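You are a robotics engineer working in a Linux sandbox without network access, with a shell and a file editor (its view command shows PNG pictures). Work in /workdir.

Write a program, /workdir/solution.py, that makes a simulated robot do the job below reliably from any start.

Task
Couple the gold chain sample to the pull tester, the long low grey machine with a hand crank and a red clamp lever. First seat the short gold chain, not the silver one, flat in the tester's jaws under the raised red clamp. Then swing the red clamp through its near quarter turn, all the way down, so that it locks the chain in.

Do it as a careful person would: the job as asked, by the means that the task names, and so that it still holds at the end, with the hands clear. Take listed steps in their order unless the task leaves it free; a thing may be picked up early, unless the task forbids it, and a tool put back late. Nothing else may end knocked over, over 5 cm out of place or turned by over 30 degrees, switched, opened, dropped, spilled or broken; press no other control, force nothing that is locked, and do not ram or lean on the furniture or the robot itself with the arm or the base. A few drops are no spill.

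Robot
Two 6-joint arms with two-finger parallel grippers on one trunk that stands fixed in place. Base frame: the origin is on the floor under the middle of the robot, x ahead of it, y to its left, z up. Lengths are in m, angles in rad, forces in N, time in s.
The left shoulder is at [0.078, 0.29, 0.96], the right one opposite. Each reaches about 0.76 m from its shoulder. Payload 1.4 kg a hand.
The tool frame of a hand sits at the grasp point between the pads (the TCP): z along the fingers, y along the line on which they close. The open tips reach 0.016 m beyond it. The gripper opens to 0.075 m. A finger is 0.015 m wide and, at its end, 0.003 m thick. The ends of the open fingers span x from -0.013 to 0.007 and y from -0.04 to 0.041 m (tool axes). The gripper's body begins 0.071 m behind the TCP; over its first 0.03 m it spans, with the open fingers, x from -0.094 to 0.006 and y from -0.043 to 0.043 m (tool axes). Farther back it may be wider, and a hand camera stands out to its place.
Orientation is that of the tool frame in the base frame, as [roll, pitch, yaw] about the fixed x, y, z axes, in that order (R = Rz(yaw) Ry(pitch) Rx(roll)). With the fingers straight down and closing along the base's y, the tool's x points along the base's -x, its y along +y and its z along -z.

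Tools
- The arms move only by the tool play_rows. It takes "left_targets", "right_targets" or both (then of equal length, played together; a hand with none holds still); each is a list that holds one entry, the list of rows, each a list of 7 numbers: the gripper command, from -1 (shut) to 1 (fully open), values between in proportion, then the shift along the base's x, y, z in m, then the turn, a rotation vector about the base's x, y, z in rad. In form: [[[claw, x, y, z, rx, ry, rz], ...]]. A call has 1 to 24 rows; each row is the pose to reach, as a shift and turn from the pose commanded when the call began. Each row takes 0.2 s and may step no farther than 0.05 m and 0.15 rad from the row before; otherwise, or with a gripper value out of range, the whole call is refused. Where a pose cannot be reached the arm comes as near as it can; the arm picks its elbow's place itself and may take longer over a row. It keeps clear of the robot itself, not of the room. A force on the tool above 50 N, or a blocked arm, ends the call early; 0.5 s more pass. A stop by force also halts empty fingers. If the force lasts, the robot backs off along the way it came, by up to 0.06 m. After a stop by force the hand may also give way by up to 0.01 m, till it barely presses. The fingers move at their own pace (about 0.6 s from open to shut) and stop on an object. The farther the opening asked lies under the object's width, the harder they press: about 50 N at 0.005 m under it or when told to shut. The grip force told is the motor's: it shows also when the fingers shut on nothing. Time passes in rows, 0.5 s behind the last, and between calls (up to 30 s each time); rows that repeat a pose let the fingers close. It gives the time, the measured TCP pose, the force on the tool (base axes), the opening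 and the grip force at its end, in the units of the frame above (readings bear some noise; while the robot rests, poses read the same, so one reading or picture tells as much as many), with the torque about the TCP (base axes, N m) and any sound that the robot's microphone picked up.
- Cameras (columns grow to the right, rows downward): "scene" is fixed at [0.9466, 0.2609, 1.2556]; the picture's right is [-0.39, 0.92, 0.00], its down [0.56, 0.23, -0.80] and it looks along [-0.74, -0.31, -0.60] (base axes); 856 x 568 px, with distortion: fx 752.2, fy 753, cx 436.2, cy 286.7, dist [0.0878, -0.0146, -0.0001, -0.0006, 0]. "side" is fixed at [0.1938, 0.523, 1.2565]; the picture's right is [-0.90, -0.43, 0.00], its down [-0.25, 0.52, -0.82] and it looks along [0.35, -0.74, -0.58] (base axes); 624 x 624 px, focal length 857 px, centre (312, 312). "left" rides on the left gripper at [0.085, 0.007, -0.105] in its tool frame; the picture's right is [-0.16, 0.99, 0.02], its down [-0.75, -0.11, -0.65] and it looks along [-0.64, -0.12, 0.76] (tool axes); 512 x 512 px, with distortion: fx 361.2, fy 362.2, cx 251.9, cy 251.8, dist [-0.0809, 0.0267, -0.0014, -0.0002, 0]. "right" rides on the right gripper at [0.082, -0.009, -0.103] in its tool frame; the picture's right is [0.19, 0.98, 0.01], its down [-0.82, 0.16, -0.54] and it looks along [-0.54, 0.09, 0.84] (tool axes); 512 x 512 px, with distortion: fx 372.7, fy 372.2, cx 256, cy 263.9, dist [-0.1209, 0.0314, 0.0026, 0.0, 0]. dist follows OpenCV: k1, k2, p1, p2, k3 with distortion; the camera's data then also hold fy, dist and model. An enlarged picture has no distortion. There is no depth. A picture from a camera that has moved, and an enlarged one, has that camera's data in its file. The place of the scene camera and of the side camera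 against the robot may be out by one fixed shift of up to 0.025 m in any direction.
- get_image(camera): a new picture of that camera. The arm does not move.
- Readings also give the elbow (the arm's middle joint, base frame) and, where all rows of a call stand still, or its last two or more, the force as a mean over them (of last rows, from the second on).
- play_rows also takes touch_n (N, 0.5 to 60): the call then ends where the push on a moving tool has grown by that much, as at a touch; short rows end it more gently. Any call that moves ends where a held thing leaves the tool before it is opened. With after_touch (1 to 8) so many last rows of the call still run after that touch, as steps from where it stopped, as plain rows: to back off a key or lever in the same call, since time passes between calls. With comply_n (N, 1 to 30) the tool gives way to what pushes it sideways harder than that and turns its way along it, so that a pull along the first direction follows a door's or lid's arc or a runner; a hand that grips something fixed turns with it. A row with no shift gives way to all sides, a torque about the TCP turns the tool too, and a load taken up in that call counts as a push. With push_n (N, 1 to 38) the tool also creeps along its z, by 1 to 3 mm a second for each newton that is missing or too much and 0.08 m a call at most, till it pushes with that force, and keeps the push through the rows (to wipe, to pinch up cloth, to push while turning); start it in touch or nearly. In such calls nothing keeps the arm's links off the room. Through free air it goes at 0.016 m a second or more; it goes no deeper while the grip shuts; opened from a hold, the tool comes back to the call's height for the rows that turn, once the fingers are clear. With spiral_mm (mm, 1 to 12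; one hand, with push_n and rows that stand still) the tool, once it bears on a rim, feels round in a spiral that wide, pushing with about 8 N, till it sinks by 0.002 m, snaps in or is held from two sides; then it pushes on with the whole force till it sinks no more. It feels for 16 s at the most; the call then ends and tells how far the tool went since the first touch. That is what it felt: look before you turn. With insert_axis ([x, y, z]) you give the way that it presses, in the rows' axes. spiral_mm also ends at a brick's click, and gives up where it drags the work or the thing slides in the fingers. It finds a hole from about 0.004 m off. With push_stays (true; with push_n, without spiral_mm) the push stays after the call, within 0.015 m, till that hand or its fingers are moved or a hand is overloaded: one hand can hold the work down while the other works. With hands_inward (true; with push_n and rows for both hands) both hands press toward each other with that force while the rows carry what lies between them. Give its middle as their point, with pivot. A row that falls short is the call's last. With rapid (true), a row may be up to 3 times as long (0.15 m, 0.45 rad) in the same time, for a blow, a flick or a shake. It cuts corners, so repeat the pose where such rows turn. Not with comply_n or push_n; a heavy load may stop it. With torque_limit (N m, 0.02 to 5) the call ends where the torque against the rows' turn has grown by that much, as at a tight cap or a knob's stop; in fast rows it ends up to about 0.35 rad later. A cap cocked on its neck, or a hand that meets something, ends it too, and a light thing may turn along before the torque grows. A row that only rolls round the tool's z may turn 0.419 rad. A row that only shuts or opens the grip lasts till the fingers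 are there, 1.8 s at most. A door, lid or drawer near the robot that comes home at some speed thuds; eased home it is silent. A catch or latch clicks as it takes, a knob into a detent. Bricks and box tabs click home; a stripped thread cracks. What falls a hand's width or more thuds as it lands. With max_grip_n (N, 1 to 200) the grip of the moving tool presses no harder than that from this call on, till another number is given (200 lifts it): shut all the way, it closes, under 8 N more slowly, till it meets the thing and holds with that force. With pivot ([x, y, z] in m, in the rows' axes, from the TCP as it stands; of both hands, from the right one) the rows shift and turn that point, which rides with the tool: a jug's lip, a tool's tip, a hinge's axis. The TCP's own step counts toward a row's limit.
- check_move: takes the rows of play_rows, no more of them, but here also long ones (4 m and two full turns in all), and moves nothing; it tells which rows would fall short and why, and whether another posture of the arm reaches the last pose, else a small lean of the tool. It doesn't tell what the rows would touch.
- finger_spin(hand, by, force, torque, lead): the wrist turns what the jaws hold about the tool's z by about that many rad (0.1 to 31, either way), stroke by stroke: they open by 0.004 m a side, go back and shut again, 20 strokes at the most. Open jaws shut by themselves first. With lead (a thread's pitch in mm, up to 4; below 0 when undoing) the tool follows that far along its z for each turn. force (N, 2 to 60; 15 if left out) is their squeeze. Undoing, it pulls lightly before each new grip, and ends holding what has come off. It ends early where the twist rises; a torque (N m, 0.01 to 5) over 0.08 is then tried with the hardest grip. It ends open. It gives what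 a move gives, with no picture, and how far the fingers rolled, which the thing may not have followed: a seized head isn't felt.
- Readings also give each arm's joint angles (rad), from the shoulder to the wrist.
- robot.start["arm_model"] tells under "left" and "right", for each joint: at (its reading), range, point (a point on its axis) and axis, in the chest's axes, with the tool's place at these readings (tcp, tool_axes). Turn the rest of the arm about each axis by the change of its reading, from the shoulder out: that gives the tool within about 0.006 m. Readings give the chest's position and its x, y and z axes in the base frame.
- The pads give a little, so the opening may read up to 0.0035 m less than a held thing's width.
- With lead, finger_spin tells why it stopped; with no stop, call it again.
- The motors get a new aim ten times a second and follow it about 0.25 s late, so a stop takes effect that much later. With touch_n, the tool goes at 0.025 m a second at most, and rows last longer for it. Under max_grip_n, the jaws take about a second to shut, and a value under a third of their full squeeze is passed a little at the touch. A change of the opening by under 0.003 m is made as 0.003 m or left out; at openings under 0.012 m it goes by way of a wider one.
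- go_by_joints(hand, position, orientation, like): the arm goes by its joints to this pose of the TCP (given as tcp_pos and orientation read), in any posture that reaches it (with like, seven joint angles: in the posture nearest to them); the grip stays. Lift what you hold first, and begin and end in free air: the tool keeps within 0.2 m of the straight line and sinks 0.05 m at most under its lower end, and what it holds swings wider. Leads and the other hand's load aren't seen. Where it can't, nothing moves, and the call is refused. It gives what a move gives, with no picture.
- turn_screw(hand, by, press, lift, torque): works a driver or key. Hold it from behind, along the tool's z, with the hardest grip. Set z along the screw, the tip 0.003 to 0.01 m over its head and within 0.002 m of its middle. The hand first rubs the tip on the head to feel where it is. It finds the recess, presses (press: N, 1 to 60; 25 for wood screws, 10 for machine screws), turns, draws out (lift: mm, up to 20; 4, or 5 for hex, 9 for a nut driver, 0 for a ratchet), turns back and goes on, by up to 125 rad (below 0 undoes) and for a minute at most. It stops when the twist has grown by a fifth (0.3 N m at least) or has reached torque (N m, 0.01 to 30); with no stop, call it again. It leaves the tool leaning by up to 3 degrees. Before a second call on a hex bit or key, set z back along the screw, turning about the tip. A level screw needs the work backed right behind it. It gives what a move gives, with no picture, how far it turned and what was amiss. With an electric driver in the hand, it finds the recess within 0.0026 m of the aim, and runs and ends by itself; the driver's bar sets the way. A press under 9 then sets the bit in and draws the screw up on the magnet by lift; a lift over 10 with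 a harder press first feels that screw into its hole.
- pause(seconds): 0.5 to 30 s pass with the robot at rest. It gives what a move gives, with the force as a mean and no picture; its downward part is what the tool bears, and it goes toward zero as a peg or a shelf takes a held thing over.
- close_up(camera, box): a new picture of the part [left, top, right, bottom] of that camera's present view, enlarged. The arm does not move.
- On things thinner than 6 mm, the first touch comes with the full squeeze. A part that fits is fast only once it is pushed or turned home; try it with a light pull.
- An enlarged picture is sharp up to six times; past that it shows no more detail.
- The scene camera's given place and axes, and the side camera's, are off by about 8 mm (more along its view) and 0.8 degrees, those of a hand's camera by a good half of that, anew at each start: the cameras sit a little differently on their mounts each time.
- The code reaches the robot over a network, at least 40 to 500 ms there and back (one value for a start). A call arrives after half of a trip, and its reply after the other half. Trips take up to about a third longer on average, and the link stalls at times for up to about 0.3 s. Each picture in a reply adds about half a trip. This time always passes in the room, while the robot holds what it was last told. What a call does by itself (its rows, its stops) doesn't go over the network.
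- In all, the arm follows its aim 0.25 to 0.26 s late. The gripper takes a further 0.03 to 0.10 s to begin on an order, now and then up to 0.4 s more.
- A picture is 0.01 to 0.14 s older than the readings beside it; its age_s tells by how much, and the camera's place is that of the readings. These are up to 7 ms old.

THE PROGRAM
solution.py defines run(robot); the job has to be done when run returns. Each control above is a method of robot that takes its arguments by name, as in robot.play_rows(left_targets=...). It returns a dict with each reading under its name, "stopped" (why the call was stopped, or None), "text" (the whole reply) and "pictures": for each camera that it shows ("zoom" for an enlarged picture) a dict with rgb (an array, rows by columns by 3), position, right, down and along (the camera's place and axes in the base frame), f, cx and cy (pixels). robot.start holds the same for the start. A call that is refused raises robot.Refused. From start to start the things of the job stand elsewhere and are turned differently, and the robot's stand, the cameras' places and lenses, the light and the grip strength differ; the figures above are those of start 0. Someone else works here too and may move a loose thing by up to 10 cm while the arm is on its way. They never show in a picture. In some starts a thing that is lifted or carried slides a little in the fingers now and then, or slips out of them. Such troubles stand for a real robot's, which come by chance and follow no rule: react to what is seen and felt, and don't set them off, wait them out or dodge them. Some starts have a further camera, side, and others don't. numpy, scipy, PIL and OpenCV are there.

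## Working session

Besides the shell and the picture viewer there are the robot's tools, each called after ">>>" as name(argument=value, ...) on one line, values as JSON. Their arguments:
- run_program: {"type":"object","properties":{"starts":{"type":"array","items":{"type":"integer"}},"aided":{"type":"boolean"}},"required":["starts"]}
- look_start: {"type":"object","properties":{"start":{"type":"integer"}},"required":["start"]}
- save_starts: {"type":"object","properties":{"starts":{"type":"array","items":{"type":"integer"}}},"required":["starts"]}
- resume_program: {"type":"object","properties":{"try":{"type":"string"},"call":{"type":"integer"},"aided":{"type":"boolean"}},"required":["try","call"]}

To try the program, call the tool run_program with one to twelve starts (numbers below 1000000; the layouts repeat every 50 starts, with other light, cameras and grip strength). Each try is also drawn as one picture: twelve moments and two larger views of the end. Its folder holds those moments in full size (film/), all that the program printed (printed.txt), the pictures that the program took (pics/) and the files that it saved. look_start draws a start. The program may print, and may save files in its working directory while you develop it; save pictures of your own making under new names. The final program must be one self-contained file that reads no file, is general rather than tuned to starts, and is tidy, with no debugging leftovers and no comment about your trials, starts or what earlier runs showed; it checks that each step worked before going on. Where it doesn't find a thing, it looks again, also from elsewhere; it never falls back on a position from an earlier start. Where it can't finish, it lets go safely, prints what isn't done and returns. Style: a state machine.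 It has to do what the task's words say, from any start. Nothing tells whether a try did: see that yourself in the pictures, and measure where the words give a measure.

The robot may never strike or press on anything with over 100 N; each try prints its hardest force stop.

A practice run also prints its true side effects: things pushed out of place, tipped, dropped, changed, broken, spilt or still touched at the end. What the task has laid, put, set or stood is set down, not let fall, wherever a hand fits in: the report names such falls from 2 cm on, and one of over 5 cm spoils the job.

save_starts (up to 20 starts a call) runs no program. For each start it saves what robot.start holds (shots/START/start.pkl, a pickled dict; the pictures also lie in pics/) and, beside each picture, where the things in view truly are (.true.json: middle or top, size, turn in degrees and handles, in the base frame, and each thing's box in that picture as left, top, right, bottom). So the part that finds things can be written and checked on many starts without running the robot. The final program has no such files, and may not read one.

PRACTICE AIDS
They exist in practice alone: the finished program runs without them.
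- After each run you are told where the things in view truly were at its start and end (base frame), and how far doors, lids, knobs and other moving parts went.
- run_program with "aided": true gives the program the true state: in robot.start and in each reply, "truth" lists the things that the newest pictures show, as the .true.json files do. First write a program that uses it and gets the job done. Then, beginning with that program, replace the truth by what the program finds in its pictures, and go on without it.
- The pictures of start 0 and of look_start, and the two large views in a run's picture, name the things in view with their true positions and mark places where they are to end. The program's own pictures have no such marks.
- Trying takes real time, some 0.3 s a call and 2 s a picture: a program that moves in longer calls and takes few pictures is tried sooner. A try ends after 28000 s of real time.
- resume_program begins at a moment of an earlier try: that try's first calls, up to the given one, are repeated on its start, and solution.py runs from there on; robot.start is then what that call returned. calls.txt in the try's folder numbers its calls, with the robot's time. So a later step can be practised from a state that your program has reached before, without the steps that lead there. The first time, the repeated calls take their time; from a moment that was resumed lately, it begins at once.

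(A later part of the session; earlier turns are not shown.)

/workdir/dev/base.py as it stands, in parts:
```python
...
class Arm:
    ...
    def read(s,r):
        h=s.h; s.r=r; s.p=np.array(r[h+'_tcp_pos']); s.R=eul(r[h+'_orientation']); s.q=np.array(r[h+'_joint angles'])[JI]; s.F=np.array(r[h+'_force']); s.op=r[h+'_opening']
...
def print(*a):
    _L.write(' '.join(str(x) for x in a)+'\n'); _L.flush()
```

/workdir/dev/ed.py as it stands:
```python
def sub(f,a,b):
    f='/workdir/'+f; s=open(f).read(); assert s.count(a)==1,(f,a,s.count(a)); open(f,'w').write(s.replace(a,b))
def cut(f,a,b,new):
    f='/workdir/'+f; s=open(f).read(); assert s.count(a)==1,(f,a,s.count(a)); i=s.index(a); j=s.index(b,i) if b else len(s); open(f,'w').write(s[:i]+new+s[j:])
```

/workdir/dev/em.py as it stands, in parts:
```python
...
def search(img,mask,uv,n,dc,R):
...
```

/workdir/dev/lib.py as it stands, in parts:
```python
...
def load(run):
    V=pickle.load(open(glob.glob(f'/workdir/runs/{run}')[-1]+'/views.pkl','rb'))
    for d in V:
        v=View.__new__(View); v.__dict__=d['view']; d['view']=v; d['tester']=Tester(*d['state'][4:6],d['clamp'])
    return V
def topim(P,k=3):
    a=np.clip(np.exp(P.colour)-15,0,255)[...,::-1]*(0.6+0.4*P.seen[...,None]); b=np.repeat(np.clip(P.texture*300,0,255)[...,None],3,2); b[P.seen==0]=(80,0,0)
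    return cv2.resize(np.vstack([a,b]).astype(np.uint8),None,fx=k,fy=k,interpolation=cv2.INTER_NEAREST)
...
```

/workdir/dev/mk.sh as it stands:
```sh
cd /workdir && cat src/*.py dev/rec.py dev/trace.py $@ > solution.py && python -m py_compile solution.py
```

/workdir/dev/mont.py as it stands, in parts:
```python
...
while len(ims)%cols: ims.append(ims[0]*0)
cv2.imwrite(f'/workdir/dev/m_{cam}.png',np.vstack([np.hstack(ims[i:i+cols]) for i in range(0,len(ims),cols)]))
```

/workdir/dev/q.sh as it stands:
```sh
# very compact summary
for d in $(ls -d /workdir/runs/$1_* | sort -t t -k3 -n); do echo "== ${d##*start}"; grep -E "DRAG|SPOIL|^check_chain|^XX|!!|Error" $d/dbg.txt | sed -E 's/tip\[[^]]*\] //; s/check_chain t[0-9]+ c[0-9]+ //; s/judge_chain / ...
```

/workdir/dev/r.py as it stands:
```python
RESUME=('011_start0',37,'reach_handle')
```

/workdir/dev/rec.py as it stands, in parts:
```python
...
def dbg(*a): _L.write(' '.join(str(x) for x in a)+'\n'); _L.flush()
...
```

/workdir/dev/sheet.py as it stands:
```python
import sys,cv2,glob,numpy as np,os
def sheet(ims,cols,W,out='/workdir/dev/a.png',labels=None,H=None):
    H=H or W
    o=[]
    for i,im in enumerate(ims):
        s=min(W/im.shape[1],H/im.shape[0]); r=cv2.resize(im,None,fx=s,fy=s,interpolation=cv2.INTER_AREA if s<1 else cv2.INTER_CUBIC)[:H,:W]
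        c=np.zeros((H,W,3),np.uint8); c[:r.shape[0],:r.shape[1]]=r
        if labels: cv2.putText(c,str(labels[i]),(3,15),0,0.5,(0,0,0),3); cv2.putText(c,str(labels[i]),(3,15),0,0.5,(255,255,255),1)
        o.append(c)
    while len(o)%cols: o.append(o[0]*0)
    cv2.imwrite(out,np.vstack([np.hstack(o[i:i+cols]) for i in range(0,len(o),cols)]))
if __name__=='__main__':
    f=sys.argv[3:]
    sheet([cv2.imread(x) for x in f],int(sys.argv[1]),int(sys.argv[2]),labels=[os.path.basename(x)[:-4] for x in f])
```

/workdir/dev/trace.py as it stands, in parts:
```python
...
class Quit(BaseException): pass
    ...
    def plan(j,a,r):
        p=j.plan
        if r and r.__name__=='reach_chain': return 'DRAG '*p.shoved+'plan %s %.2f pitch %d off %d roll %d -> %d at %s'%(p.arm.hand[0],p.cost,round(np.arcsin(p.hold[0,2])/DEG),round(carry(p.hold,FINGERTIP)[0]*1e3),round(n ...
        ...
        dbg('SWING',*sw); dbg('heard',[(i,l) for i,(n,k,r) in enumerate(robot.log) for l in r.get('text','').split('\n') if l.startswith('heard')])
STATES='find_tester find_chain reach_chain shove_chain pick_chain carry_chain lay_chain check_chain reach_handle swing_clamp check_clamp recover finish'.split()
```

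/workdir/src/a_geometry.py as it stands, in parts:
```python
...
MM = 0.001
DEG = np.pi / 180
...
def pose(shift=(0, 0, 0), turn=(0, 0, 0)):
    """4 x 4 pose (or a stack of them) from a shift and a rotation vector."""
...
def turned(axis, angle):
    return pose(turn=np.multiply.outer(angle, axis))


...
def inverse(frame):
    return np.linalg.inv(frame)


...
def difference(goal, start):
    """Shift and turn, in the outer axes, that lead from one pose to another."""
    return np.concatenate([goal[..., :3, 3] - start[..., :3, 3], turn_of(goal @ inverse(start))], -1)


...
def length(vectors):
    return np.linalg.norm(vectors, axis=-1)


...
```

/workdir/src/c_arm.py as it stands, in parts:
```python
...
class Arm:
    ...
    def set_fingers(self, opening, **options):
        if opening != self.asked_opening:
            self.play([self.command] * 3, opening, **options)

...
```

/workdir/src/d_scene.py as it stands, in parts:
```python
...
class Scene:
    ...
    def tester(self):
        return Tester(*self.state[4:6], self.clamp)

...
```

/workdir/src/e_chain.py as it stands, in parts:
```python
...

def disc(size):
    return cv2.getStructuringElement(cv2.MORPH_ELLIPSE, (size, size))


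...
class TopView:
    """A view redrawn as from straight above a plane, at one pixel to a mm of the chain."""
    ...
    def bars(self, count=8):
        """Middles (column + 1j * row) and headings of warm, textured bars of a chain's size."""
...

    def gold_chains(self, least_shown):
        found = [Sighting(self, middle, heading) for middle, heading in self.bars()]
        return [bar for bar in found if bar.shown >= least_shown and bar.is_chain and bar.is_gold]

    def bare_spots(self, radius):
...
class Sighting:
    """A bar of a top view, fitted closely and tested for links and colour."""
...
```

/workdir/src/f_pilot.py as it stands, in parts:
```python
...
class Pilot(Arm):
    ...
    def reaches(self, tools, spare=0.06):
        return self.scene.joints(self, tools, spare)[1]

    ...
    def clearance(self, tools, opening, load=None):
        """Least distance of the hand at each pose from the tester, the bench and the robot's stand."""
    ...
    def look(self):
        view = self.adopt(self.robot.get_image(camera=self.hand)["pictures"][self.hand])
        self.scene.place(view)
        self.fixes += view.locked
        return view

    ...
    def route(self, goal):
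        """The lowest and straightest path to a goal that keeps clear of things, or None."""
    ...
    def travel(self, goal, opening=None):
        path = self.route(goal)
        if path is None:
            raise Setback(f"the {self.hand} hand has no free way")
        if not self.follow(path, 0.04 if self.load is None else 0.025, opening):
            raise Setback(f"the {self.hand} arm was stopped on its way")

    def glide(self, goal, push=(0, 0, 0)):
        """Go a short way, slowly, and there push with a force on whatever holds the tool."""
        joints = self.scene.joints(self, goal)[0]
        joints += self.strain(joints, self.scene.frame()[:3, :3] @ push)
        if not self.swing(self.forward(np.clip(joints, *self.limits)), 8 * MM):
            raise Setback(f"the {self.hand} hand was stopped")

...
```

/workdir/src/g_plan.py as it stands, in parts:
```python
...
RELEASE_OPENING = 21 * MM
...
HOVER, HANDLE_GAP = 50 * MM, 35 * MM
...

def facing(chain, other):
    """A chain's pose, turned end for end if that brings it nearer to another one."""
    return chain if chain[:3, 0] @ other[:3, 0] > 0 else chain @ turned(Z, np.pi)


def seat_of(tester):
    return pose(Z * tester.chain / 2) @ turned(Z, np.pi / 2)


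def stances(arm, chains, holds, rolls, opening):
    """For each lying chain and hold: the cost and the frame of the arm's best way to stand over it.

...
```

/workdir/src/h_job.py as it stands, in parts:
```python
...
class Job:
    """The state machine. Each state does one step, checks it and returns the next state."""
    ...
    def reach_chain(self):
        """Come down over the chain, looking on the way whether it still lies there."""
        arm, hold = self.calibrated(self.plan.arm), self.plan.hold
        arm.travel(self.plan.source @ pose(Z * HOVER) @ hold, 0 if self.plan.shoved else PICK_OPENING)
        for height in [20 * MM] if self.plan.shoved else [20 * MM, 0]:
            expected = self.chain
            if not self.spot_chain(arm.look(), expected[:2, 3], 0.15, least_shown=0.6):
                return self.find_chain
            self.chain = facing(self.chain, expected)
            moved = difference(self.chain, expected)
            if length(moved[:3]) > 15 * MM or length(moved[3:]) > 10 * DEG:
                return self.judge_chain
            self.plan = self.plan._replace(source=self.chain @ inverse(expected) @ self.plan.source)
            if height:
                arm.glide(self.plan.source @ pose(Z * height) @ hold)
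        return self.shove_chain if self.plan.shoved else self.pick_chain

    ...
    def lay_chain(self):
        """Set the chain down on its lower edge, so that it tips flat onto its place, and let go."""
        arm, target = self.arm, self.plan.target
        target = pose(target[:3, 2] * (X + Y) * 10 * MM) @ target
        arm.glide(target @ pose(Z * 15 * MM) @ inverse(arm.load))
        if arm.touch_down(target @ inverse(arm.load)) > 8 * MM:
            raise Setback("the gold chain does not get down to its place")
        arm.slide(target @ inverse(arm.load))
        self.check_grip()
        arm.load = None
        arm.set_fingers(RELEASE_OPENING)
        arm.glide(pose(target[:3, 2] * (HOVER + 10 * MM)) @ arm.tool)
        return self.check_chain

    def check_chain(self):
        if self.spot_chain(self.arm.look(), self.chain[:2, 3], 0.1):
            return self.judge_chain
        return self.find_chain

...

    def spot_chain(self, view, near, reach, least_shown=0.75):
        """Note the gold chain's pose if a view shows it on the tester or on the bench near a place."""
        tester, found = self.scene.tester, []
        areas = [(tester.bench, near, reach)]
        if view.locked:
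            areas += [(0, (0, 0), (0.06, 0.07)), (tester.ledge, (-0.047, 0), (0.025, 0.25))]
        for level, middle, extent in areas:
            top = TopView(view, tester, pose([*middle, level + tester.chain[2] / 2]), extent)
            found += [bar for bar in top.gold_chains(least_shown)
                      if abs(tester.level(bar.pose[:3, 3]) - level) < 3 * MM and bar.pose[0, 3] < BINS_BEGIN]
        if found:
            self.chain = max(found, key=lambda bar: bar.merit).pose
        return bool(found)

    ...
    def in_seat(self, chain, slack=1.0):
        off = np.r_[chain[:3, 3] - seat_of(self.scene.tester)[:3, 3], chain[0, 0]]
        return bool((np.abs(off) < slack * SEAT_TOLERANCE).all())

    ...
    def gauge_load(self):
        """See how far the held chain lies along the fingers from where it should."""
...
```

```bash
cd /workdir && cat > dev/t21.py <<'EOF'
import glob,re,sys,numpy as np
rows=[]
for p in sys.argv[1:]:
  for d in sorted(glob.glob(f'/workdir/runs/{p}_*')):
    L=open(d+'/dbg.txt').read().split('\n'); roll=None; sl=None
    for l in L:
        m=re.search(r'judge_chain plan (\w) \S+ pitch (\S+) off (\S+) roll (\S+) -> (\S+) at \((\S+) ',l)
        if m: roll=(m[1],int(m[2]),int(m[3]),int(m[4]),int(m[5]),float(m[6]))
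        m=re.search(r'^   slide \[\s*(\S+).*TRUE \((\S+) (\S+) (\S+) (\S+)\) h(\d+)',l)
        if m: sl=[float(x) for x in m.groups()]
        m=re.search(r'^check_chain.*chain\((\S+) (\S+) (\S+) (\S+)\) TRUE \((\S+) (\S+) (\S+) (\S+)\)',l)
        if m and roll and abs(roll[5])<1 and sl: rows.append((d.split('/')[-1].replace('start',''),roll,sl,[float(x) for x in m.groups()])); roll=None
rows.sort(key=lambda r:abs(r[1][4]))
if len(rows)<60:
  for n,r,s,c in rows: print(n,r[:5],'slideerr %.1f held x %.1f h%d'%(s[0],s[1],s[5]),'-> %.1f %.1f %d'%(c[4],c[5],c[7]),' seen-true %.1f'%(c[0]-c[4]))
A=np.array([[abs(r[4]),s[1],c[4],c[5],c[7]-90,c[0]-c[4],c[1]-c[5]] for n,r,s,c in rows]); np.set_printoptions(precision=2,suppress=True); print(len(A),'roll heldx x y yaw seenx seeny\n',A.mean(0),'\n',A.std(0),'\n',abs(A).max(0))
EOF
python dev/t21.py 017 018 026 028
```

```text
026_28 ('r', 0, 0, 0, -15) slideerr -0.0 held x -1.3 h12 -> -0.3 0.7 91  seen-true 0.3
017_2 ('l', 25, 0, 0, 20) slideerr -1.0 held x -3.1 h12 -> -0.1 2.0 89  seen-true -0.9
017_21 ('l', 15, 0, 0, 20) slideerr -0.2 held x -1.1 h10 -> 0.8 -1.4 89  seen-true -0.4
017_5 ('r', 10, -28, 0, -20) slideerr 0.1 held x -1.8 h10 -> 1.2 0.2 92  seen-true 0.8
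018_10 ('r', 10, 0, 0, -20) slideerr 0.9 held x -0.9 h11 -> 1.1 -2.1 90  seen-true -0.1
018_11 ('r', 5, 0, 0, -20) slideerr -0.7 held x -1.9 h10 -> 1.1 -1.7 90  seen-true 0.0
018_13 ('l', 15, 0, 0, 20) slideerr 0.9 held x -1.2 h10 -> 0.8 -0.3 90  seen-true -0.5
018_14 ('r', 10, 0, 0, -20) slideerr 0.4 held x -2.1 h9 -> -0.1 -1.8 92  seen-true 0.1
018_16 ('r', 5, 0, 0, -20) slideerr -0.4 held x -1.5 h11 -> 1.5 -0.0 90  seen-true -0.5
018_6 ('r', 10, 0, 0, -20) slideerr -0.2 held x -2.2 h10 -> -0.1 -0.8 91  seen-true 0.4
018_8 ('r', 5, 0, 0, -20) slideerr 0.3 held x 1.1 h12 -> 2.1 -1.5 89  seen-true -1.1
026_27 ('r', 5, 0, 0, -20) slideerr 1.4 held x -0.4 h10 -> 2.6 -1.4 91  seen-true -0.7
026_29 ('r', 5, 0, 0, -20) slideerr 2.4 held x 0.6 h10 -> 2.5 1.0 90  seen-true -0.6
026_30 ('r', 5, 0, -5, -20) slideerr 0.8 held x -1.3 h10 -> 3.8 -0.7 90  seen-true -1.1
026_31 ('r', 15, 0, 0, -20) slideerr -0.5 held x -2.0 h12 -> 2.0 -2.7 92  seen-true 0.1
026_36 ('l', 10, 0, 0, 20) slideerr 1.1 held x -0.2 h10 -> -0.2 -0.3 90  seen-true -0.7
026_37 ('r', 10, 0, 0, -20) slideerr 2.2 held x -1.0 h10 -> 2.0 0.3 91  seen-true 0.8
026_38 ('r', 5, 0, 0, -20) slideerr 0.3 held x -1.9 h11 -> 0.0 1.3 90  seen-true 1.0
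028_39 ('l', 10, 0, 0, 20) slideerr 2.7 held x 1.9 h11 -> 4.9 -0.6 89  seen-true -1.0
028_80 ('r', 5, 0, -5, -20) slideerr 1.5 held x 0.7 h11 -> 0.7 1.1 90  seen-true -0.7
028_81 ('r', 15, 0, 0, -20) slideerr 2.1 held x 0.0 h12 -> 2.0 -2.7 91  seen-true 0.1
017_4 ('l', 25, 0, 0, 25) slideerr 0.8 held x -0.9 h11 -> 4.1 1.6 93  seen-true -0.4
018_12 ('r', 10, 0, 0, -25) slideerr 0.9 held x -1.2 h13 -> 2.9 -0.1 92  seen-true -0.8
018_15 ('r', 5, 0, 0, 25) slideerr -1.1 held x -3.0 h12 -> 1.0 -0.3 88  seen-true -1.0
018_17 ('r', 15, 0, 0, -25) slideerr -0.1 held x -1.5 h11 -> 1.5 -4.0 92  seen-true -0.8
018_9 ('r', 15, 0, 0, -25) slideerr 0.4 held x -2.1 h13 -> 2.9 -1.1 92  seen-true -0.4
026_35 ('r', 10, 0, 0, -25) slideerr 1.8 held x -0.7 h13 -> 2.3 -0.5 89  seen-true -0.2
028_1 ('r', 10, 0, 0, -25) slideerr 1.4 held x -1.5 h12 -> 2.5 -0.8 90  seen-true 0.3
028_3 ('r', 10, 0, 0, -25) slideerr 3.1 held x 3.7 h11 -> 5.7 1.5 90  seen-true -0.9
028_59 ('r', 20, 14, 0, -25) slideerr 2.9 held x -0.2 h12 -> 3.8 -0.0 89  seen-true 0.0
026_32 ('l', 20, 0, 0, 30) slideerr 0.7 held x -4.9 h13 -> 2.1 -0.2 88  seen-true 0.0
026_33 ('r', 15, 0, 0, -30) slideerr 0.0 held x -4.3 h13 -> -0.3 -2.4 93  seen-true 0.8
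028_18 ('r', 5, 0, 0, 30) slideerr 0.1 held x -4.0 h13 -> 3.0 0.0 88  seen-true -1.3
017_26 ('l', 20, 0, 0, 35) slideerr 0.7 held x -2.1 h14 -> 2.0 1.4 90  seen-true -1.0
018_7 ('l', 25, 0, 0, 35) slideerr 0.5 held x -1.2 h12 -> 3.8 -3.3 87  seen-true -0.1
026_34 ('l', 25, 0, 0, 40) slideerr 0.9 held x -4.0 h14 -> 3.0 2.2 92  seen-true -0.7
017_24 ('r', 20, 0, 0, -45) slideerr -0.2 held x -4.9 h17 -> 0.2 -2.6 87  seen-true -0.5
37 roll heldx x y yaw seenx seeny
 [23.92 -1.42  1.86 -0.54  0.19 -0.32  0.38] 
 [6.27 1.75 1.51 1.51 1.52 0.6  0.86] 
 [45.   4.9  5.7  4.   3.   1.3  1.9]
```

```bash
cd /workdir && python - <<'EOF'
import sys; sys.path.insert(0,'/workdir/dev')
from ed import *
sub('src/h_job.py','(X + Y) * 10 * MM','(X + Y) * 14 * MM')
EOF
cat > dev/e10.py <<'EOF'

# dev experiment: lose the chain once on the way
import os
DROPS={0:(-60,0),1:(-45,0),2:(-35,0),3:(-15,0),4:(-110,0),5:(-50,30)}
_carry=Job.carry_chain
def carry_chain(self):
    if not hasattr(self,'dropped') and self.in_seat(self.plan.target):
        self.dropped=True; arm=self.arm
        n=int(open('/workdir/dev/counter').read()); open('/workdir/dev/counter','w').write(str(n+1))
        x,y=DROPS[n%len(DROPS)]
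        t=pose([x*MM,y*MM,0.045])@self.plan.target@inverse(arm.load)
        b=pose(-0.11*X)@self.plan.target@inverse(arm.load)
        if arm.route(b) is not None: arm.travel(b)
        arm.travel(t); arm.set_fingers(30*MM); arm.set_fingers(0); dbg('SPOIL drop at',x,y)
        arm.travel(self.plan.target @ pose(Z * HOVER) @ inverse(arm.load)); self.gauge_load()
        return self.lay_chain
    return _carry(self)
Job.carry_chain=carry_chain
EOF
echo 0 > dev/counter; sh dev/mk.sh dev/e10.py && echo ok
```

```text
ok
```

>>> run_program(starts=[52,56,60,63,66,72], aided=true)

```text
start 52: the program ran to its end; ended at 213 s after 128 calls; force stops 0; side effects: none; picture: runs/029_start52/film.png
truly, at the start (base frame, m): chain test length middle [0.458, 0.207, 0.748], turned 68.0 degrees; pull tester jaws top [0.573, -0.036, 0.794], turned -87.0 degrees; pull tester clamp middle [0.605, -0.034, 0.868], turned to 80.0 degrees (shut 0.0, open 80.0); pull tester power switch middle [0.581, 0.052, 0.846], turned to -0.0 degrees (shut 0.0, open 24.0)
truly, at the end (base frame, m): chain test length middle [0.571, -0.033, 0.797], turned -87.0 degrees; pull tester jaws top [0.573, -0.036, 0.794], turned -87.0 degrees; pull tester clamp middle [0.553, -0.037, 0.814], turned to 0.1 degrees (shut 0.0, open 80.0); chain test length middle [0.413, 0.586, 0.748], turned -87.0 degrees
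truly, parts that move: pull tester clamp turns from 0 (shut) to 80 (open) degrees: 80 at the start, 0 to 80 on the way, 0.1 at the end; pull tester power switch turns from 0 (shut) to 24 (open) degrees: -0 at the start, -0 to -0 on the way, -0 at the end; pull tester crank turns from 0 (shut) to 360 (open) degrees: 0 at the start, 0 to 0 on the way, 0 at the end; nickel tester power switch turns from 0 (shut) to 24 (open) degrees: -0 at the start, -0 to -0 on the way, -0 at the end
Setback in carry_chain: the gold chain is not held by its edges.
Done: the gold chain lies in the jaws and the red clamp is down on it.

start 56: the program ran to its end; ended at 155 s after 96 calls; force stops 0; side effects: none; picture: runs/029_start56/film.png
truly, at the start (base frame, m): chain test length middle [0.402, -0.179, 0.716], turned 160.0 degrees; pull tester jaws top [0.537, -0.127, 0.759], turned -96.0 degrees; pull tester clamp middle [0.565, -0.131, 0.827], turned to 80.0 degrees (shut 0.0, open 80.0); chain test length middle [0.445, 0.165, 0.716], turned -96.0 degrees; pull tester crank middle [0.518, -0.325, 0.77], turned to 0.0 degrees (shut 0.0, open 360.0); pull tester power switch middle [0.558, -0.05, 0.808], turned to -0.0 degrees (shut 0.0, open 24.0); green pass tub middle [0.435, -0.512, 0.736], turned -125.0 degrees
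truly, at the end (base frame, m): chain test length middle [0.536, -0.128, 0.762], turned -94.0 degrees; pull tester jaws top [0.537, -0.127, 0.759], turned -96.0 degrees; pull tester clamp middle [0.519, -0.125, 0.778], turned to 0.1 degrees (shut 0.0, open 80.0); pull tester crank middle [0.518, -0.325, 0.77], turned to 0.0 degrees (shut 0.0, open 360.0); nickel tester power switch middle [0.571, 0.488, 0.801], turned to -0.0 degrees (shut 0.0, open 24.0); green pass tub middle [0.435, -0.512, 0.736], turned -125.0 degrees; nickel tester test button middle [0.581, 0.533, 0.804], slid to -0.0 (shut 0.0, open 0.004)
truly, parts that move: pull tester clamp turns from 0 (shut) to 80 (open) degrees: 80 at the start, 0 to 80 on the way, 0.1 at the end; pull tester crank turns from 0 (shut) to 360 (open) degrees: 0 at the start, 0 to 0 on the way, 0 at the end; pull tester power switch turns from 0 (shut) to 24 (open) degrees: -0 at the start, -0 to -0 on the way, -0 at the end; nickel tester power switch turns from 0 (shut) to 24 (open) degrees: -0 at the start, -0 to -0 on the way, -0 at the end; nickel tester test button slides from 0 (shut) to 4 (open) mm: -0 at the start, -0 to -0 on the way, -0 at the end
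Setback in carry_chain: the gold chain is not held by its edges.
Done: the gold chain lies in the jaws and the red clamp is down on it.

start 60: the program ran to its end; ended at 144 s after 94 calls; force stops 0; side effects: none; picture: runs/029_start60/film.png
truly, at the start (base frame, m): chain test length middle [0.363, -0.011, 0.718], turned 67.0 degrees; pull tester jaws top [0.545, -0.134, 0.764], turned -95.0 degrees; pull tester clamp middle [0.575, -0.136, 0.836], turned to 80.0 degrees (shut 0.0, open 80.0); pull tester crank middle [0.53, -0.341, 0.776], turned to 0.0 degrees (shut 0.0, open 360.0); chain test length middle [0.45, 0.2, 0.718], turned -95.0 degrees; pull tester power switch middle [0.564, -0.052, 0.817], turned to -0.0 degrees (shut 0.0, open 24.0); green pass tub middle [0.418, -0.517, 0.739], turned -121.0 degrees
truly, at the end (base frame, m): chain test length middle [0.546, -0.133, 0.768], turned -90.0 degrees; pull tester jaws top [0.545, -0.134, 0.764], turned -95.0 degrees; pull tester clamp middle [0.526, -0.132, 0.785], turned to 0.3 degrees (shut 0.0, open 80.0); pull tester crank middle [0.53, -0.341, 0.776], turned to 0.0 degrees (shut 0.0, open 360.0); green pass tub middle [0.418, -0.517, 0.739], turned -121.0 degrees
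truly, parts that move: pull tester clamp turns from 0 (shut) to 80 (open) degrees: 80 at the start, 0.1 to 80 on the way, 0.3 at the end; pull tester crank turns from 0 (shut) to 360 (open) degrees: 0 at the start, 0 to 0 on the way, 0 at the end; pull tester power switch turns from 0 (shut) to 24 (open) degrees: -0 at the start, -0 to -0 on the way, -0 at the end
Setback in carry_chain: the gold chain is not held by its edges.
Done: the gold chain lies in the jaws and the red clamp is down on it.

start 63: the program ran to its end; ended at 174 s after 110 calls; force stops 0; side effects: clasp was dropped, not set down; picture: runs/029_start63/film.png
truly, at the start (base frame, m): chain test length middle [0.381, 0.022, 0.729], turned 174.0 degrees; pull tester jaws top [0.587, 0.029, 0.774], turned -85.0 degrees; pull tester clamp middle [0.619, 0.032, 0.849], turned to 80.0 degrees (shut 0.0, open 80.0); chain test length middle [0.429, 0.322, 0.729], turned -85.0 degrees; pull tester power switch middle [0.592, 0.12, 0.825], turned to -0.0 degrees (shut 0.0, open 24.0); pull tester crank middle [0.611, -0.194, 0.783], turned to 0.0 degrees (shut 0.0, open 360.0); green pass tub middle [0.522, -0.412, 0.75], turned -91.0 degrees
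truly, at the end (base frame, m): chain test length middle [0.487, 0.017, 0.733], turned 48.0 degrees; pull tester jaws top [0.587, 0.029, 0.774], turned -85.0 degrees; pull tester clamp middle [0.619, 0.032, 0.849], turned to 80.0 degrees (shut 0.0, open 80.0); chain test length middle [0.429, 0.322, 0.729], turned -85.0 degrees
truly, parts that move: pull tester clamp turns from 0 (shut) to 80 (open) degrees: 80 at the start, 80 to 80 on the way, 80 at the end; pull tester power switch turns from 0 (shut) to 24 (open) degrees: -0 at the start, -0 to -0 on the way, -0 at the end; pull tester crank turns from 0 (shut) to 360 (open) degrees: 0 at the start, 0 to 0 on the way, 0 at the end
Setback in carry_chain: the gold chain is not held by its edges.
Not done: the gold chain is neither seated in the jaws nor clamped.

start 66: the program ran to its end; ended at 136 s after 84 calls; force stops 0; side effects: clasp on the floor; clasp was dropped, not set down; picture: runs/029_start66/film.png
truly, at the start (base frame, m): chain test length middle [0.37, 0.112, 0.764], turned -44.0 degrees; pull tester jaws top [0.555, -0.032, 0.81], turned -90.0 degrees; pull tester clamp middle [0.586, -0.032, 0.885], turned to 80.0 degrees (shut 0.0, open 80.0); pull tester power switch middle [0.569, 0.057, 0.861], turned to -0.0 degrees (shut 0.0, open 24.0); chain test length middle [0.43, 0.407, 0.764], turned -90.0 degrees; pull tester crank middle [0.556, -0.256, 0.82], turned to 0.0 degrees (shut 0.0, open 360.0)
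truly, at the end (base frame, m): chain test length middle [0.477, 0.039, 0.012], turned -99.0 degrees; pull tester jaws top [0.555, -0.032, 0.81], turned -90.0 degrees; pull tester clamp middle [0.586, -0.032, 0.885], turned to 80.0 degrees (shut 0.0, open 80.0); pull tester power switch middle [0.569, 0.057, 0.861], turned to -0.0 degrees (shut 0.0, open 24.0); pull tester crank middle [0.556, -0.256, 0.82], turned to 0.0 degrees (shut 0.0, open 360.0); bead hank middle [0.802, -0.074, 0.804], turned -3.0 degrees; open parts bin middle [0.81, -0.075, 0.799], turned -92.0 degrees; bead hank middle [0.823, -0.075, 0.778], turned -1.0 degrees; chain test length middle [0.43, 0.407, 0.764], turned -90.0 degrees; bead hank middle [0.817, -0.217, 0.804], turned 2.0 degrees; velvet cloth middle [0.785, 0.165, 0.762], its own corners [[0.683, 0.29, 0.765], [0.688, 0.041, 0.762], [0.878, 0.042, 0.762], [0.873, 0.291, 0.762]], 100% lying open; open parts bin middle [0.825, -0.217, 0.799], turned -92.0 degrees; bead hank middle [0.838, -0.217, 0.778], turned 1.0 degrees; nickel tester power switch middle [0.514, 0.659, 0.86], turned to -0.0 degrees (shut 0.0, open 24.0)
truly, parts that move: pull tester clamp turns from 0 (shut) to 80 (open) degrees: 80 at the start, 80 to 80 on the way, 80 at the end; pull tester power switch turns from 0 (shut) to 24 (open) degrees: -0 at the start, -0 to -0 on the way, -0 at the end; pull tester crank turns from 0 (shut) to 360 (open) degrees: 0 at the start, 0 to 0 on the way, 0 at the end; nickel tester power switch turns from 0 (shut) to 24 (open) degrees: -0 at the start, -0 to -0 on the way, -0 at the end; nickel tester test button slides from 0 (shut) to 4 (open) mm: -0 at the start, -0 to -0 on the way, -0 at the end
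Setback in carry_chain: the gold chain is not held by its edges.
Setback in find_chain: the gold chain is not to be seen.
Setback in find_chain: the gold chain is not to be seen.

start 72: the program ran to its end; ended at 177 s after 96 calls; force stops 0; side effects: none; picture: runs/029_start72/film.png
truly, at the start (base frame, m): chain test length middle [0.538, 0.123, 0.756], turned 46.0 degrees; pull tester jaws top [0.555, -0.14, 0.805], turned -96.0 degrees; pull tester clamp middle [0.586, -0.143, 0.88], turned to 80.0 degrees (shut 0.0, open 80.0); chain test length middle [0.479, 0.388, 0.756], turned -96.0 degrees; pull tester power switch middle [0.577, -0.053, 0.86], turned to -0.0 degrees (shut 0.0, open 24.0); pull tester crank middle [0.535, -0.361, 0.817], turned to 0.0 degrees (shut 0.0, open 360.0)
truly, at the end (base frame, m): chain test length middle [0.553, -0.14, 0.808], turned -96.0 degrees; pull tester jaws top [0.555, -0.14, 0.805], turned -96.0 degrees; pull tester clamp middle [0.535, -0.137, 0.826], turned to 0.2 degrees (shut 0.0, open 80.0); pull tester crank middle [0.535, -0.361, 0.817], turned to 0.0 degrees (shut 0.0, open 360.0); chain test length middle [0.479, 0.388, 0.756], turned -96.0 degrees; green pass tub middle [0.435, -0.583, 0.782], turned -41.0 degrees
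truly, parts that move: pull tester clamp turns from 0 (shut) to 80 (open) degrees: 80 at the start, 0.1 to 80 on the way, 0.2 at the end; pull tester power switch turns from 0 (shut) to 24 (open) degrees: -0 at the start, -0 to -0 on the way, -0 at the end; pull tester crank turns from 0 (shut) to 360 (open) degrees: 0 at the start, 0 to 0 on the way, 0 at the end; nickel tester power switch turns from 0 (shut) to 24 (open) degrees: -0 at the start, -0 to -0 on the way, -0 at the end
Setback in carry_chain: the gold chain is not held by its edges.
Done: the gold chain lies in the jaws and the red clamp is down on it.
```

```bash
cd /workdir && sh dev/q.sh 029 170 8; echo; grep -n SPOIL -A22 runs/029_start63/dbg.txt | grep -v 'spot_chain.*None' | cut -c1-210; echo;  grep -n SPOIL -B3 -A4 runs/029_start66/dbg.txt | cut -c1-210
```

```text
== 52
SPOIL drop at -15 0
XX carry_chain ('the gold chain is not held by its edges') t55 c32 l chain(-19.9 34.9 55.9 90) TRUE (-21.2 -2.0 3.0 102) h6
   DRAG plan r 1.01 pitch 5 off 0 roll -15
r chain(-1.0 0.1 3.0 102) TRUE (-0.1 -1.1 3.0 103) h6
   DRAG plan r 0.26 pitch 0 off 0 roll 15
r chain(13.0 0.4 3.0 89) TRUE (13.1 1.3 3.0 89) h6
   DRAG plan l 0.94 pitch 15 off 0 roll 40
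l chain(-3.1 2.5 3.0 90) TRUE (-1.9 3.0 3.0 90) h6
== 56
SPOIL drop at -50 30
XX carry_chain ('the gold chain is not held by its edges') t59 c34 r chain(-21.5 3.2 54.1 90) 
r chain(-0.9 -0.4 2.8 92) 
== 60
SPOIL drop at -35 0
XX carry_chain ('the gold chain is not held by its edges') t57 c35 r chain(-23.2 1.7 57.4 89) TRUE (-94.3 -49.3 -42.4 172) h14
r chain(1.3 1.9 3.1 94) TRUE (0.8 0.9 3.6 95) h7
== 63
SPOIL drop at -110 0
XX carry_chain ('the gold chain is not held by its edges') t45 c29 l chain(-21.6 -3.1 57.3 90) TRUE (-100.9 -3.1 -41.1 43) h14
== 66
SPOIL drop at -60 0
XX carry_chain ('the gold chain is not held by its edges') t44 c30 l chain(-22.4 39.1 56.3 91) TRUE (-78.0 70.4 -797.9 81) h14
XX find_chain ('the gold chain is not to be seen') t91 c59 r chain(-22.4 39.1 56.3 91) TRUE (-78.0 70.4 -797.9 81) h14
XX find_chain ('the gold chain is not to be seen') t136 c85 r chain(-22.4 39.1 56.3 91) TRUE (-78.0 70.4 -797.9 81) h14
== 72
SPOIL drop at -45 0
XX carry_chain ('the gold chain is not held by its edges') t61 c31 l chain(-29.5 -5.5 49.8 90) TRUE (-177.5 24.0 -48.9 51) h6
r chain(-2.1 0.4 3.2 90) TRUE (-1.9 -0.7 3.1 90) h6

15:SPOIL drop at -110 0
16-XX carry_chain Setback('the gold chain is not held by its edges') t45 c29 l tip[-21.5  -3.9  56.9] op0.0 chain(-21.6 -3.1 57.3 90) TRUE (-100.9 -3.1 -41.1 43) h14
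17-recover t47 c31 l tip[-22.1  -3.7  54.7] op21.1 chain(-21.6 -3.1 57.3 90) TRUE (-100.9 -3.1 -41.1 43) h14
18-   read_clamp True lock1 81.0
19-check_clamp t52 c34 l tip[-80.   20.5 112.3] op74.6 chain(-21.6 -3.1 57.3 90) TRUE (-100.9 -3.1 -41.1 43) h14
20-   spot_chain v5 lock1 (-99.0 -2.2 -44.8 41)
21-   spot_chain v6 lock1 (-98.4 -1.6 -44.7 41)
22-find_chain t57 c38 l tip[-126.7   13.1   58.3] op74.6 chain(-98.4 -1.6 -44.7 41) TRUE (-100.9 -3.1 -41.1 43) h14
23-   judge_chain plan l 0.56 pitch 20 off 0 roll 0 -> 20 at (0.0 0.0 5.0 90)
25-reach_chain t60 c40 l tip[-94.6  -2.4   9.1] op32.3 chain(-98.4 -1.6 -44.7 41) TRUE (-100.9 -3.1 -41.1 43) h14
26-   spot_chain v8 lock1 (-98.3 -1.4 -44.7 41)
27-   spot_chain v9 lock1 (-98.3 -1.6 -44.7 41)
28-find_chain t68 c45 l tip[-133.3   11.5   57.2] op74.6 chain(-98.3 -1.6 -44.7 41) TRUE (-100.9 -3.1 -41.1 43) h14
29-   judge_chain plan l 0.56 pitch 20 off 0 roll 0 -> 20 at (0.0 0.0 5.0 90)
31-reach_chain t71 c47 l tip[-95.8  -0.7  10.6] op31.7 chain(-98.3 -1.6 -44.7 41) TRUE (-100.9 -3.1 -41.1 43) h14
32-   spot_chain v11 lock1 (-98.4 -1.2 -44.7 41)
33-   spot_chain v12 lock1 (-98.4 -1.8 -44.7 42)
34-find_chain t79 c52 l tip[-130.8   10.2   55.5] op74.9 chain(-98.4 -1.8 -44.7 42) TRUE (-100.9 -3.1 -41.1 43) h14
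35-   judge_chain plan l 0.56 pitch 20 off 0 roll 0 -> 20 at (0.0 0.0 5.0 90)
37-reach_chain t82 c54 l tip[-95.9  -1.   10.8] op32.0 chain(-98.4 -1.8 -44.7 42) TRUE (-100.9 -3.1 -41.1 43) h14

12-   touch_down [-0.5 -1.1  0.3 -0.5  0.1  0. ] F[-6.   3.  11.8] strain 15.6 TRUE (-186.6 141.6 -45.9 136) h6
13-   gauge_load v4 lock0 slid -2.1 (-189.3 141.7 -9.0 136) TRUE (-189.6 142.6 -9.9 136) h7
14-pick_chain t35 c24 l tip[-187.8  140.2  -10.3] op12.4 chain(-189.3 141.7 -9.0 136) TRUE (-189.6 142.6 -9.9 136) h7
15:SPOIL drop at -60 0
16-XX carry_chain Setback('the gold chain is not held by its edges') t44 c30 l tip[-21.5  -3.9  55.1] op0.0 chain(-22.4 39.1 56.3 91) TRUE (-78.0 70.4 -797.9 81) h14
17-recover t47 c32 l tip[-21.6  -3.9  55.8] op21.1 chain(-22.4 39.1 56.3 91) TRUE (-78.0 70.4 -797.9 81) h14
18-   read_clamp True lock1 81.0
19-check_clamp t52 c35 l tip[-88.6  47.2 103.7] op75.1 chain(-22.4 39.1 56.3 91) TRUE (-78.0 70.4 -797.9 81) h14
```

View /workdir/runs/029_start63/film.png

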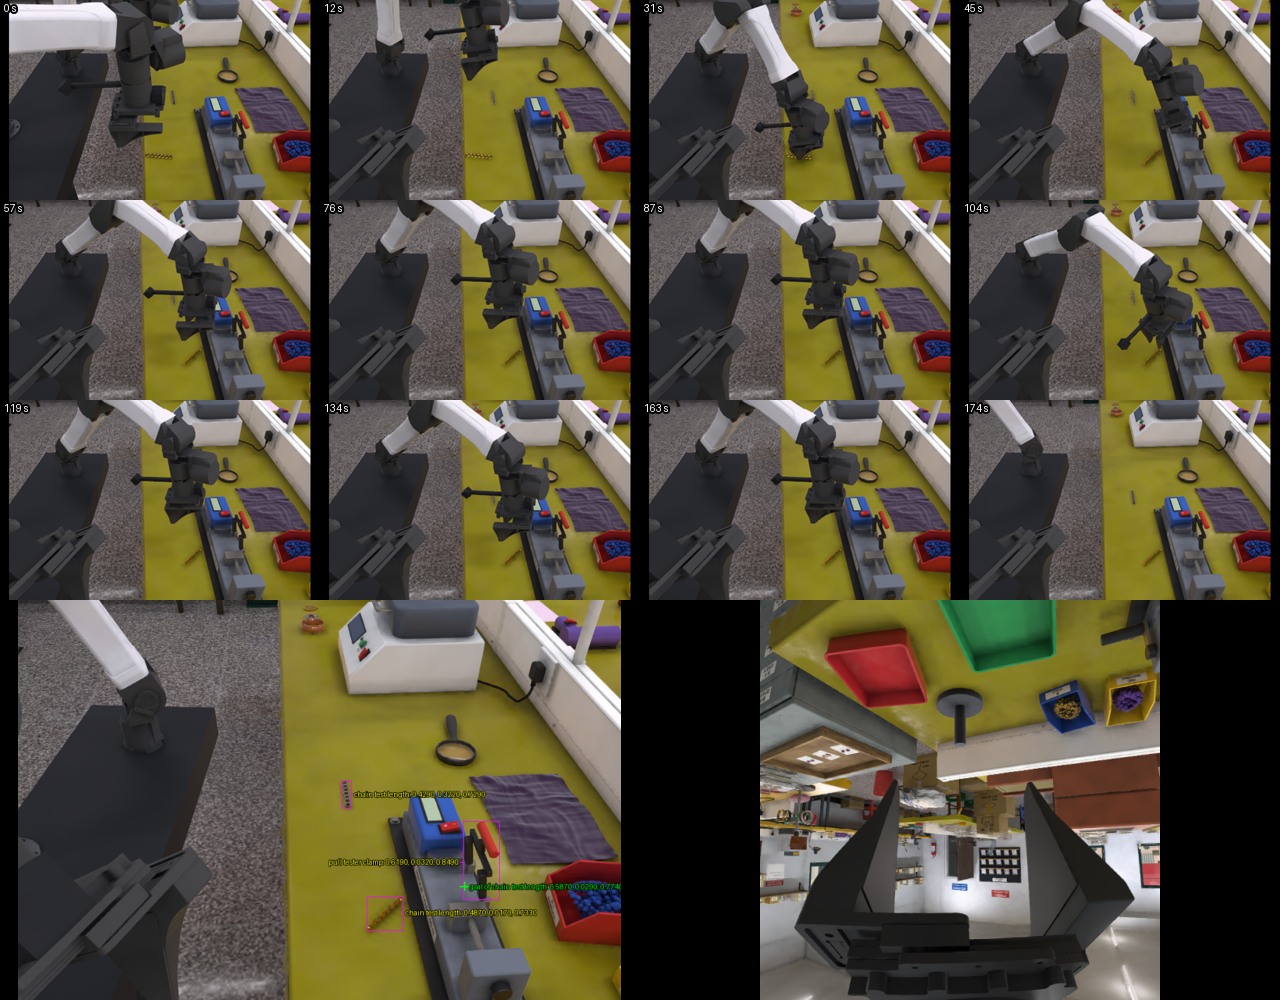

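```bash
cd /workdir && grep -l "not held" runs/*/dbg.txt | tr '\n' ' '; echo; grep -h "gauge_load v" runs/0{17,18,26,27,28}_*/dbg.txt | sed -E 's/.*slid (\S+).*/\1/' | sort -n | awk '{printf "%s ",$1}'; echo; cd dev && cat > t22.py <<'EOF'
from lib import *
ims=[];lab=[]
for run,idx in (('029_start63',[5,6,7,10]),('029_start60',[6,7,8,9])):
    V=load(run)
    for i in idx:
        d=V[i]; v=d['view']; T=d['tester']
        if 'args' not in d: continue
        c=[float(x) for x in d['true'][6:d['true'].index(')')].split()]
        top=TopView(v,T,pose([c[0]/1e3,c[1]/1e3,T.bench+0.003]),0.06)
        S=[Sighting(top,m,h) for m,h in top.bars()]
        print(run,i,d['true'],[(round(float(s.merit),2),round(float(s.shown),2),getattr(s,'is_chain',None),getattr(s,'is_gold',None),(s.pose[:2,3]*1e3).round()) for s in S[:2]])
        ims.append(topim(top,3)); lab.append(f'{run[-2:]} v{i}')
sheet(ims,8,180,labels=lab,H=360)
EOF
python t22.py
```

```text
runs/010_start21/dbg.txt runs/016_start2/dbg.txt runs/016_start21/dbg.txt runs/016_start4/dbg.txt runs/016_start5/dbg.txt runs/024_start121/dbg.txt runs/024_start23/dbg.txt runs/029_start52/dbg.txt runs/029_start56/dbg.txt runs/029_start60/dbg.txt runs/029_start63/dbg.txt runs/029_start66/dbg.txt runs/029_start72/dbg.txt 
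-6.2 -6.0 -6.0 -5.7 -5.5 -5.2 -5.1 -4.9 -4.7 -4.6 -4.5 -4.2 -3.9 -3.9 -3.8 -3.4 -3.2 -3.1 -3.1 -3.1 -3.1 -3.0 -3.0 -2.6 -2.6 -2.5 -2.3 -2.1 -2.1 -2.1 -2.0 -2.0 -2.0 -2.0 -1.9 -1.9 -1.9 -1.8 -1.7 -1.7 -1.7 -1.7 -1.7 -1.6 -1.6 -1.6 -1.5 -1.4 -1.2 -1.0 -1.0 -1.0 -1.0 -0.4 -0.4 -0.4 -0.3 -0.3 -0.3 -0.3 -0.3 -0.3 -0.1 -0.0 0.0 0.0 0.0 0.0 0.0 0.0 0.1 0.1 0.1 0.3 0.4 0.7 0.7 0.7 0.7 1.0 1.7 2.4 14.7 14.7 
029_start63 5 TRUE (-100.9 -3.1 -41.1 43) h14 [(0.46, 1.0, np.True_, np.True_, array([-99.,  -2.]))]
029_start63 6 TRUE (-100.9 -3.1 -41.1 43) h14 [(0.47, 1.0, np.True_, np.True_, array([-98.,  -2.]))]
029_start63 7 TRUE (-100.9 -3.1 -41.1 43) h14 [(0.26, 1.0, np.False_, np.True_, array([-106.,   -7.]))]
029_start63 10 TRUE (-100.9 -3.1 -41.1 43) h14 [(0.26, 1.0, np.False_, np.True_, array([-106.,   -6.]))]
029_start60 6 TRUE (-94.3 -49.3 -42.4 172) h14 [(0.62, 0.97, np.True_, np.True_, array([-91., -49.]))]
029_start60 7 TRUE (-94.3 -49.3 -42.4 172) h14 [(0.58, 1.0, np.True_, np.True_, array([-101.,  -48.]))]
029_start60 8 TRUE (-94.3 -49.3 -42.4 172) h14 [(0.48, 0.97, np.True_, np.True_, array([-91., -49.]))]
```

View /workdir/dev/a.png

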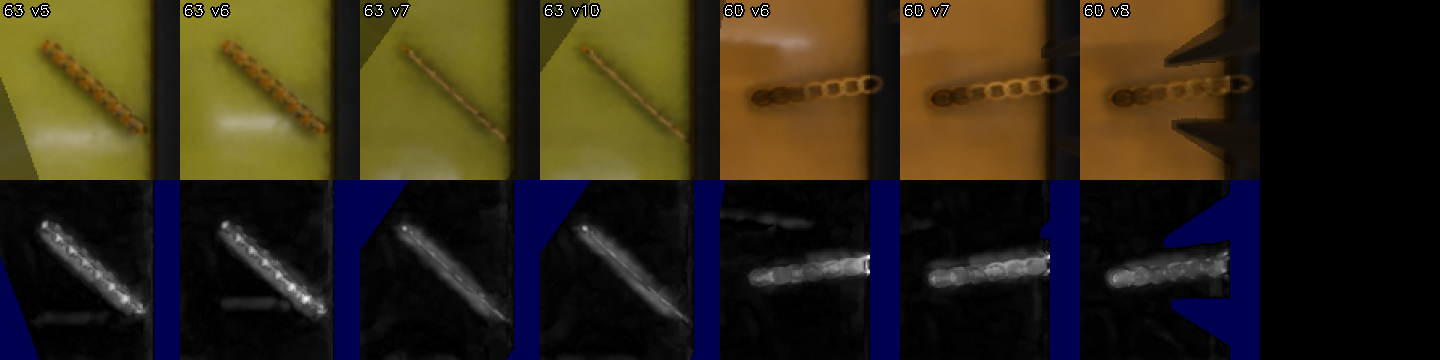

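```bash
cd /workdir && grep -l "slid 14.7" runs/0*/dbg.txt; grep -B6 -A6 "slid 14.7" runs/028_start59/dbg.txt | cut -c1-190 | head -24; python - <<'EOF'
import sys; sys.path.insert(0,'/workdir/dev')
from ed import *
f='src/h_job.py'
sub('src/g_plan.py','''def facing(chain, other):
    """A chain's pose, turned end for end if that brings it nearer to another one."""
    return chain if chain[:3, 0] @ other[:3, 0] > 0 else chain @ turned(Z, np.pi)


''','')
sub('src/e_chain.py','''def disc(size):''','''def facing(chain, other):
    """A chain's pose, turned end for end if that brings it nearer to another one."""
    return chain if chain[:3, 0] @ other[:3, 0] > 0 else chain @ turned(Z, np.pi)


def lies_at(chain, other):
    moved = difference(facing(chain, other), other)
    return length(moved[:3]) < 15 * MM and length(moved[3:]) < 10 * DEG


def disc(size):''')
sub('src/e_chain.py','''    def gold_chains(self, least_shown):
        found = [Sighting(self, middle, heading) for middle, heading in self.bars()]
        return [bar for bar in found if bar.shown >= least_shown and bar.is_chain and bar.is_gold]
''','''    def gold_chains(self, known=None):
        """The gold bars that show links; one that lies where a chain is known to lie needs none."""
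        found = [Sighting(self, middle, heading) for middle, heading in self.bars()]
        return [bar for bar in found if bar.shown >= (0.75 if known is None else 0.6) and bar.is_gold
                and (bar.is_chain or known is not None and lies_at(bar.pose, known))]
''')
sub(f,'''            if not self.spot_chain(arm.look(), expected[:2, 3], 0.15, least_shown=0.6):
                return self.find_chain
            self.chain = facing(self.chain, expected)
            moved = difference(self.chain, expected)
            if length(moved[:3]) > 15 * MM or length(moved[3:]) > 10 * DEG:
                return self.judge_chain
''','''            if not self.spot_chain(arm.look(), expected[:2, 3], 0.15, expected):
                return self.find_chain
            if not lies_at(self.chain, expected):
                return self.judge_chain
            self.chain = facing(self.chain, expected)
''')
sub(f,'def spot_chain(self, view, near, reach, least_shown=0.75):','def spot_chain(self, view, near, reach, known=None):')
sub(f,'top.gold_chains(least_shown)','top.gold_chains(known)')
sub(f,'''        arm.set_fingers(0)
        arm.load = inverse''','''        arm.set_fingers(0)
        if 0.4 < arm.opening / self.scene.tester.chain[2] < 1.3:
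            return self.topple_chain
        arm.load = inverse''')
sub(f,'''    def carry_chain(self):''','''    def topple_chain(self):
        """A chain that is gripped by its faces stands on its edge: lean it over, so that it falls flat."""
        arm = self.arm
        leans = self.plan.source @ pose(Z * 5 * MM) @ turned(X, np.array([-40, 40]) * DEG) @ self.plan.hold
        lean = max(leans, key=lambda tool: arm.reaches(tool) + arm.clearance(tool, RELEASE_OPENING))
        arm.glide(lean)
        arm.set_fingers(RELEASE_OPENING)
        arm.glide(lean @ pose(-Z * HOVER))
        return self.find_chain

    def carry_chain(self):''')
sub('dev/trace.py','shove_chain pick_chain','shove_chain topple_chain pick_chain')
EOF
echo "RESUME=('029_start63',37,'find_chain')" > dev/r.py; python - <<'EOF'
import pickle
print([(s['call'],s['next']) for s in pickle.load(open('/workdir/runs/029_start63/states.pkl','rb'))][:12])
EOF
sed -n '34,46p' runs/029_start63/calls.txt | cut -c1-120
```

```text
runs/017_start24/dbg.txt
[(2, 'check_clamp'), (5, 'find_chain'), (9, 'judge_chain'), (13, 'pick_chain'), (22, 'carry_chain'), (28, None), (30, 'check_clamp'), (33, 'find_chain'), (37, 'judge_chain'), (39, 'find_chain'), (44, 'judge_chain'), (46, 'find_chain')]
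34 54.2 s play_rows
35 54.4 s get_image
36 56.6 s play_rows
37 56.7 s get_image
38 60.1 s play_rows
39 60.3 s get_image
40 63.6 s play_rows
41 65.2 s play_rows
42 65.4 s get_image
43 67.6 s play_rows
44 67.8 s get_image
45 71.2 s play_rows
46 71.3 s get_image
```

```bash
cd /workdir && grep -B7 -A7 "slid 14.7" runs/017_start24/dbg.txt | cut -c1-190 | head -24; sh dev/mk.sh dev/r.py
```

```text
find_chain t16 c10 l tip[-231.5  225.4   46.8] op74.9 chain(-190.3 235.3 -51.2 38) TRUE (-189.4 234.4 -51.8 38) h7
   judge_chain plan l 1.71 pitch 40 off 0 roll 0 -> 0 at (-165.9 10.3 -51.2 0)
   spot_chain v2 lock0 (-190.9 235.4 -51.1 38)
   spot_chain v3 lock0 (-200.4 228.1 -51.1 38)
reach_chain t29 c16 l tip[-189.9  232.2  -24.2] op31.7 chain(-200.4 228.1 -51.1 38) TRUE (-189.4 234.4 -51.8 38) h7
   touch_down [-0.3 -0.   0.2 -0.1 -0.2  0.1] F[0.1 0.4 2.8] strain 10.0 TRUE (-189.4 234.4 -51.8 38) h7
   touch_down [-1.3  2.1 -0.5  0.9  0.1 -0.2] F[-2.2  0.3  5.4] strain 13.4 TRUE (-192.9 239.0 -51.8 33) h7
   gauge_load v4 lock0 slid 14.7 (-191.8 239.1 -21.0 38) TRUE (-193.8 237.9 -21.8 38) h9
pick_chain t41 c25 l tip[-203.5  230.1  -20.7] op13.0 chain(-191.8 239.1 -21.0 38) TRUE (-193.8 237.9 -21.8 38) h9
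   gauge_load v5 lock1 slid 14.7 (-166.1 13.9 4.5 1) TRUE (-168.6 14.3 3.2 1) h8
carry_chain t44 c27 l tip[-180.8   13.7    4.7] op13.0 chain(-166.1 13.9 4.5 1) TRUE (-168.6 14.3 3.2 1) h8
   touch_down [-0.1  0.2  1.3  0.2  0.  -0.1] F[-0.3 -0.8  2.3] strain 10.8 TRUE (-168.3 11.3 -51.8 0) h7
   slide [-0.1  0.2  1.3  0.2  0.  -0.1] F[-0.3 -0.8  2.3] strain [ 2.3  1.6 10.8] TRUE (-168.3 11.3 -51.8 0) h7
lay_chain t53 c33 l tip[-181.6   12.5   -2.8] op21.2 chain(-166.0 10.5 -49.9 180) TRUE (-168.2 10.4 -51.8 0) h7
   spot_chain v6 lock1 (-166.0 10.5 -51.2 0)
check_chain t53 c34 l tip[-181.6   12.3   -3.7] op21.2 chain(-166.0 10.5 -51.2 0) TRUE (-168.2 10.4 -51.8 0) h7
   judge_chain plan r 1.30 pitch 20 off 0 roll 0 -> -45 at (0.0 0.0 7.1 90)
```

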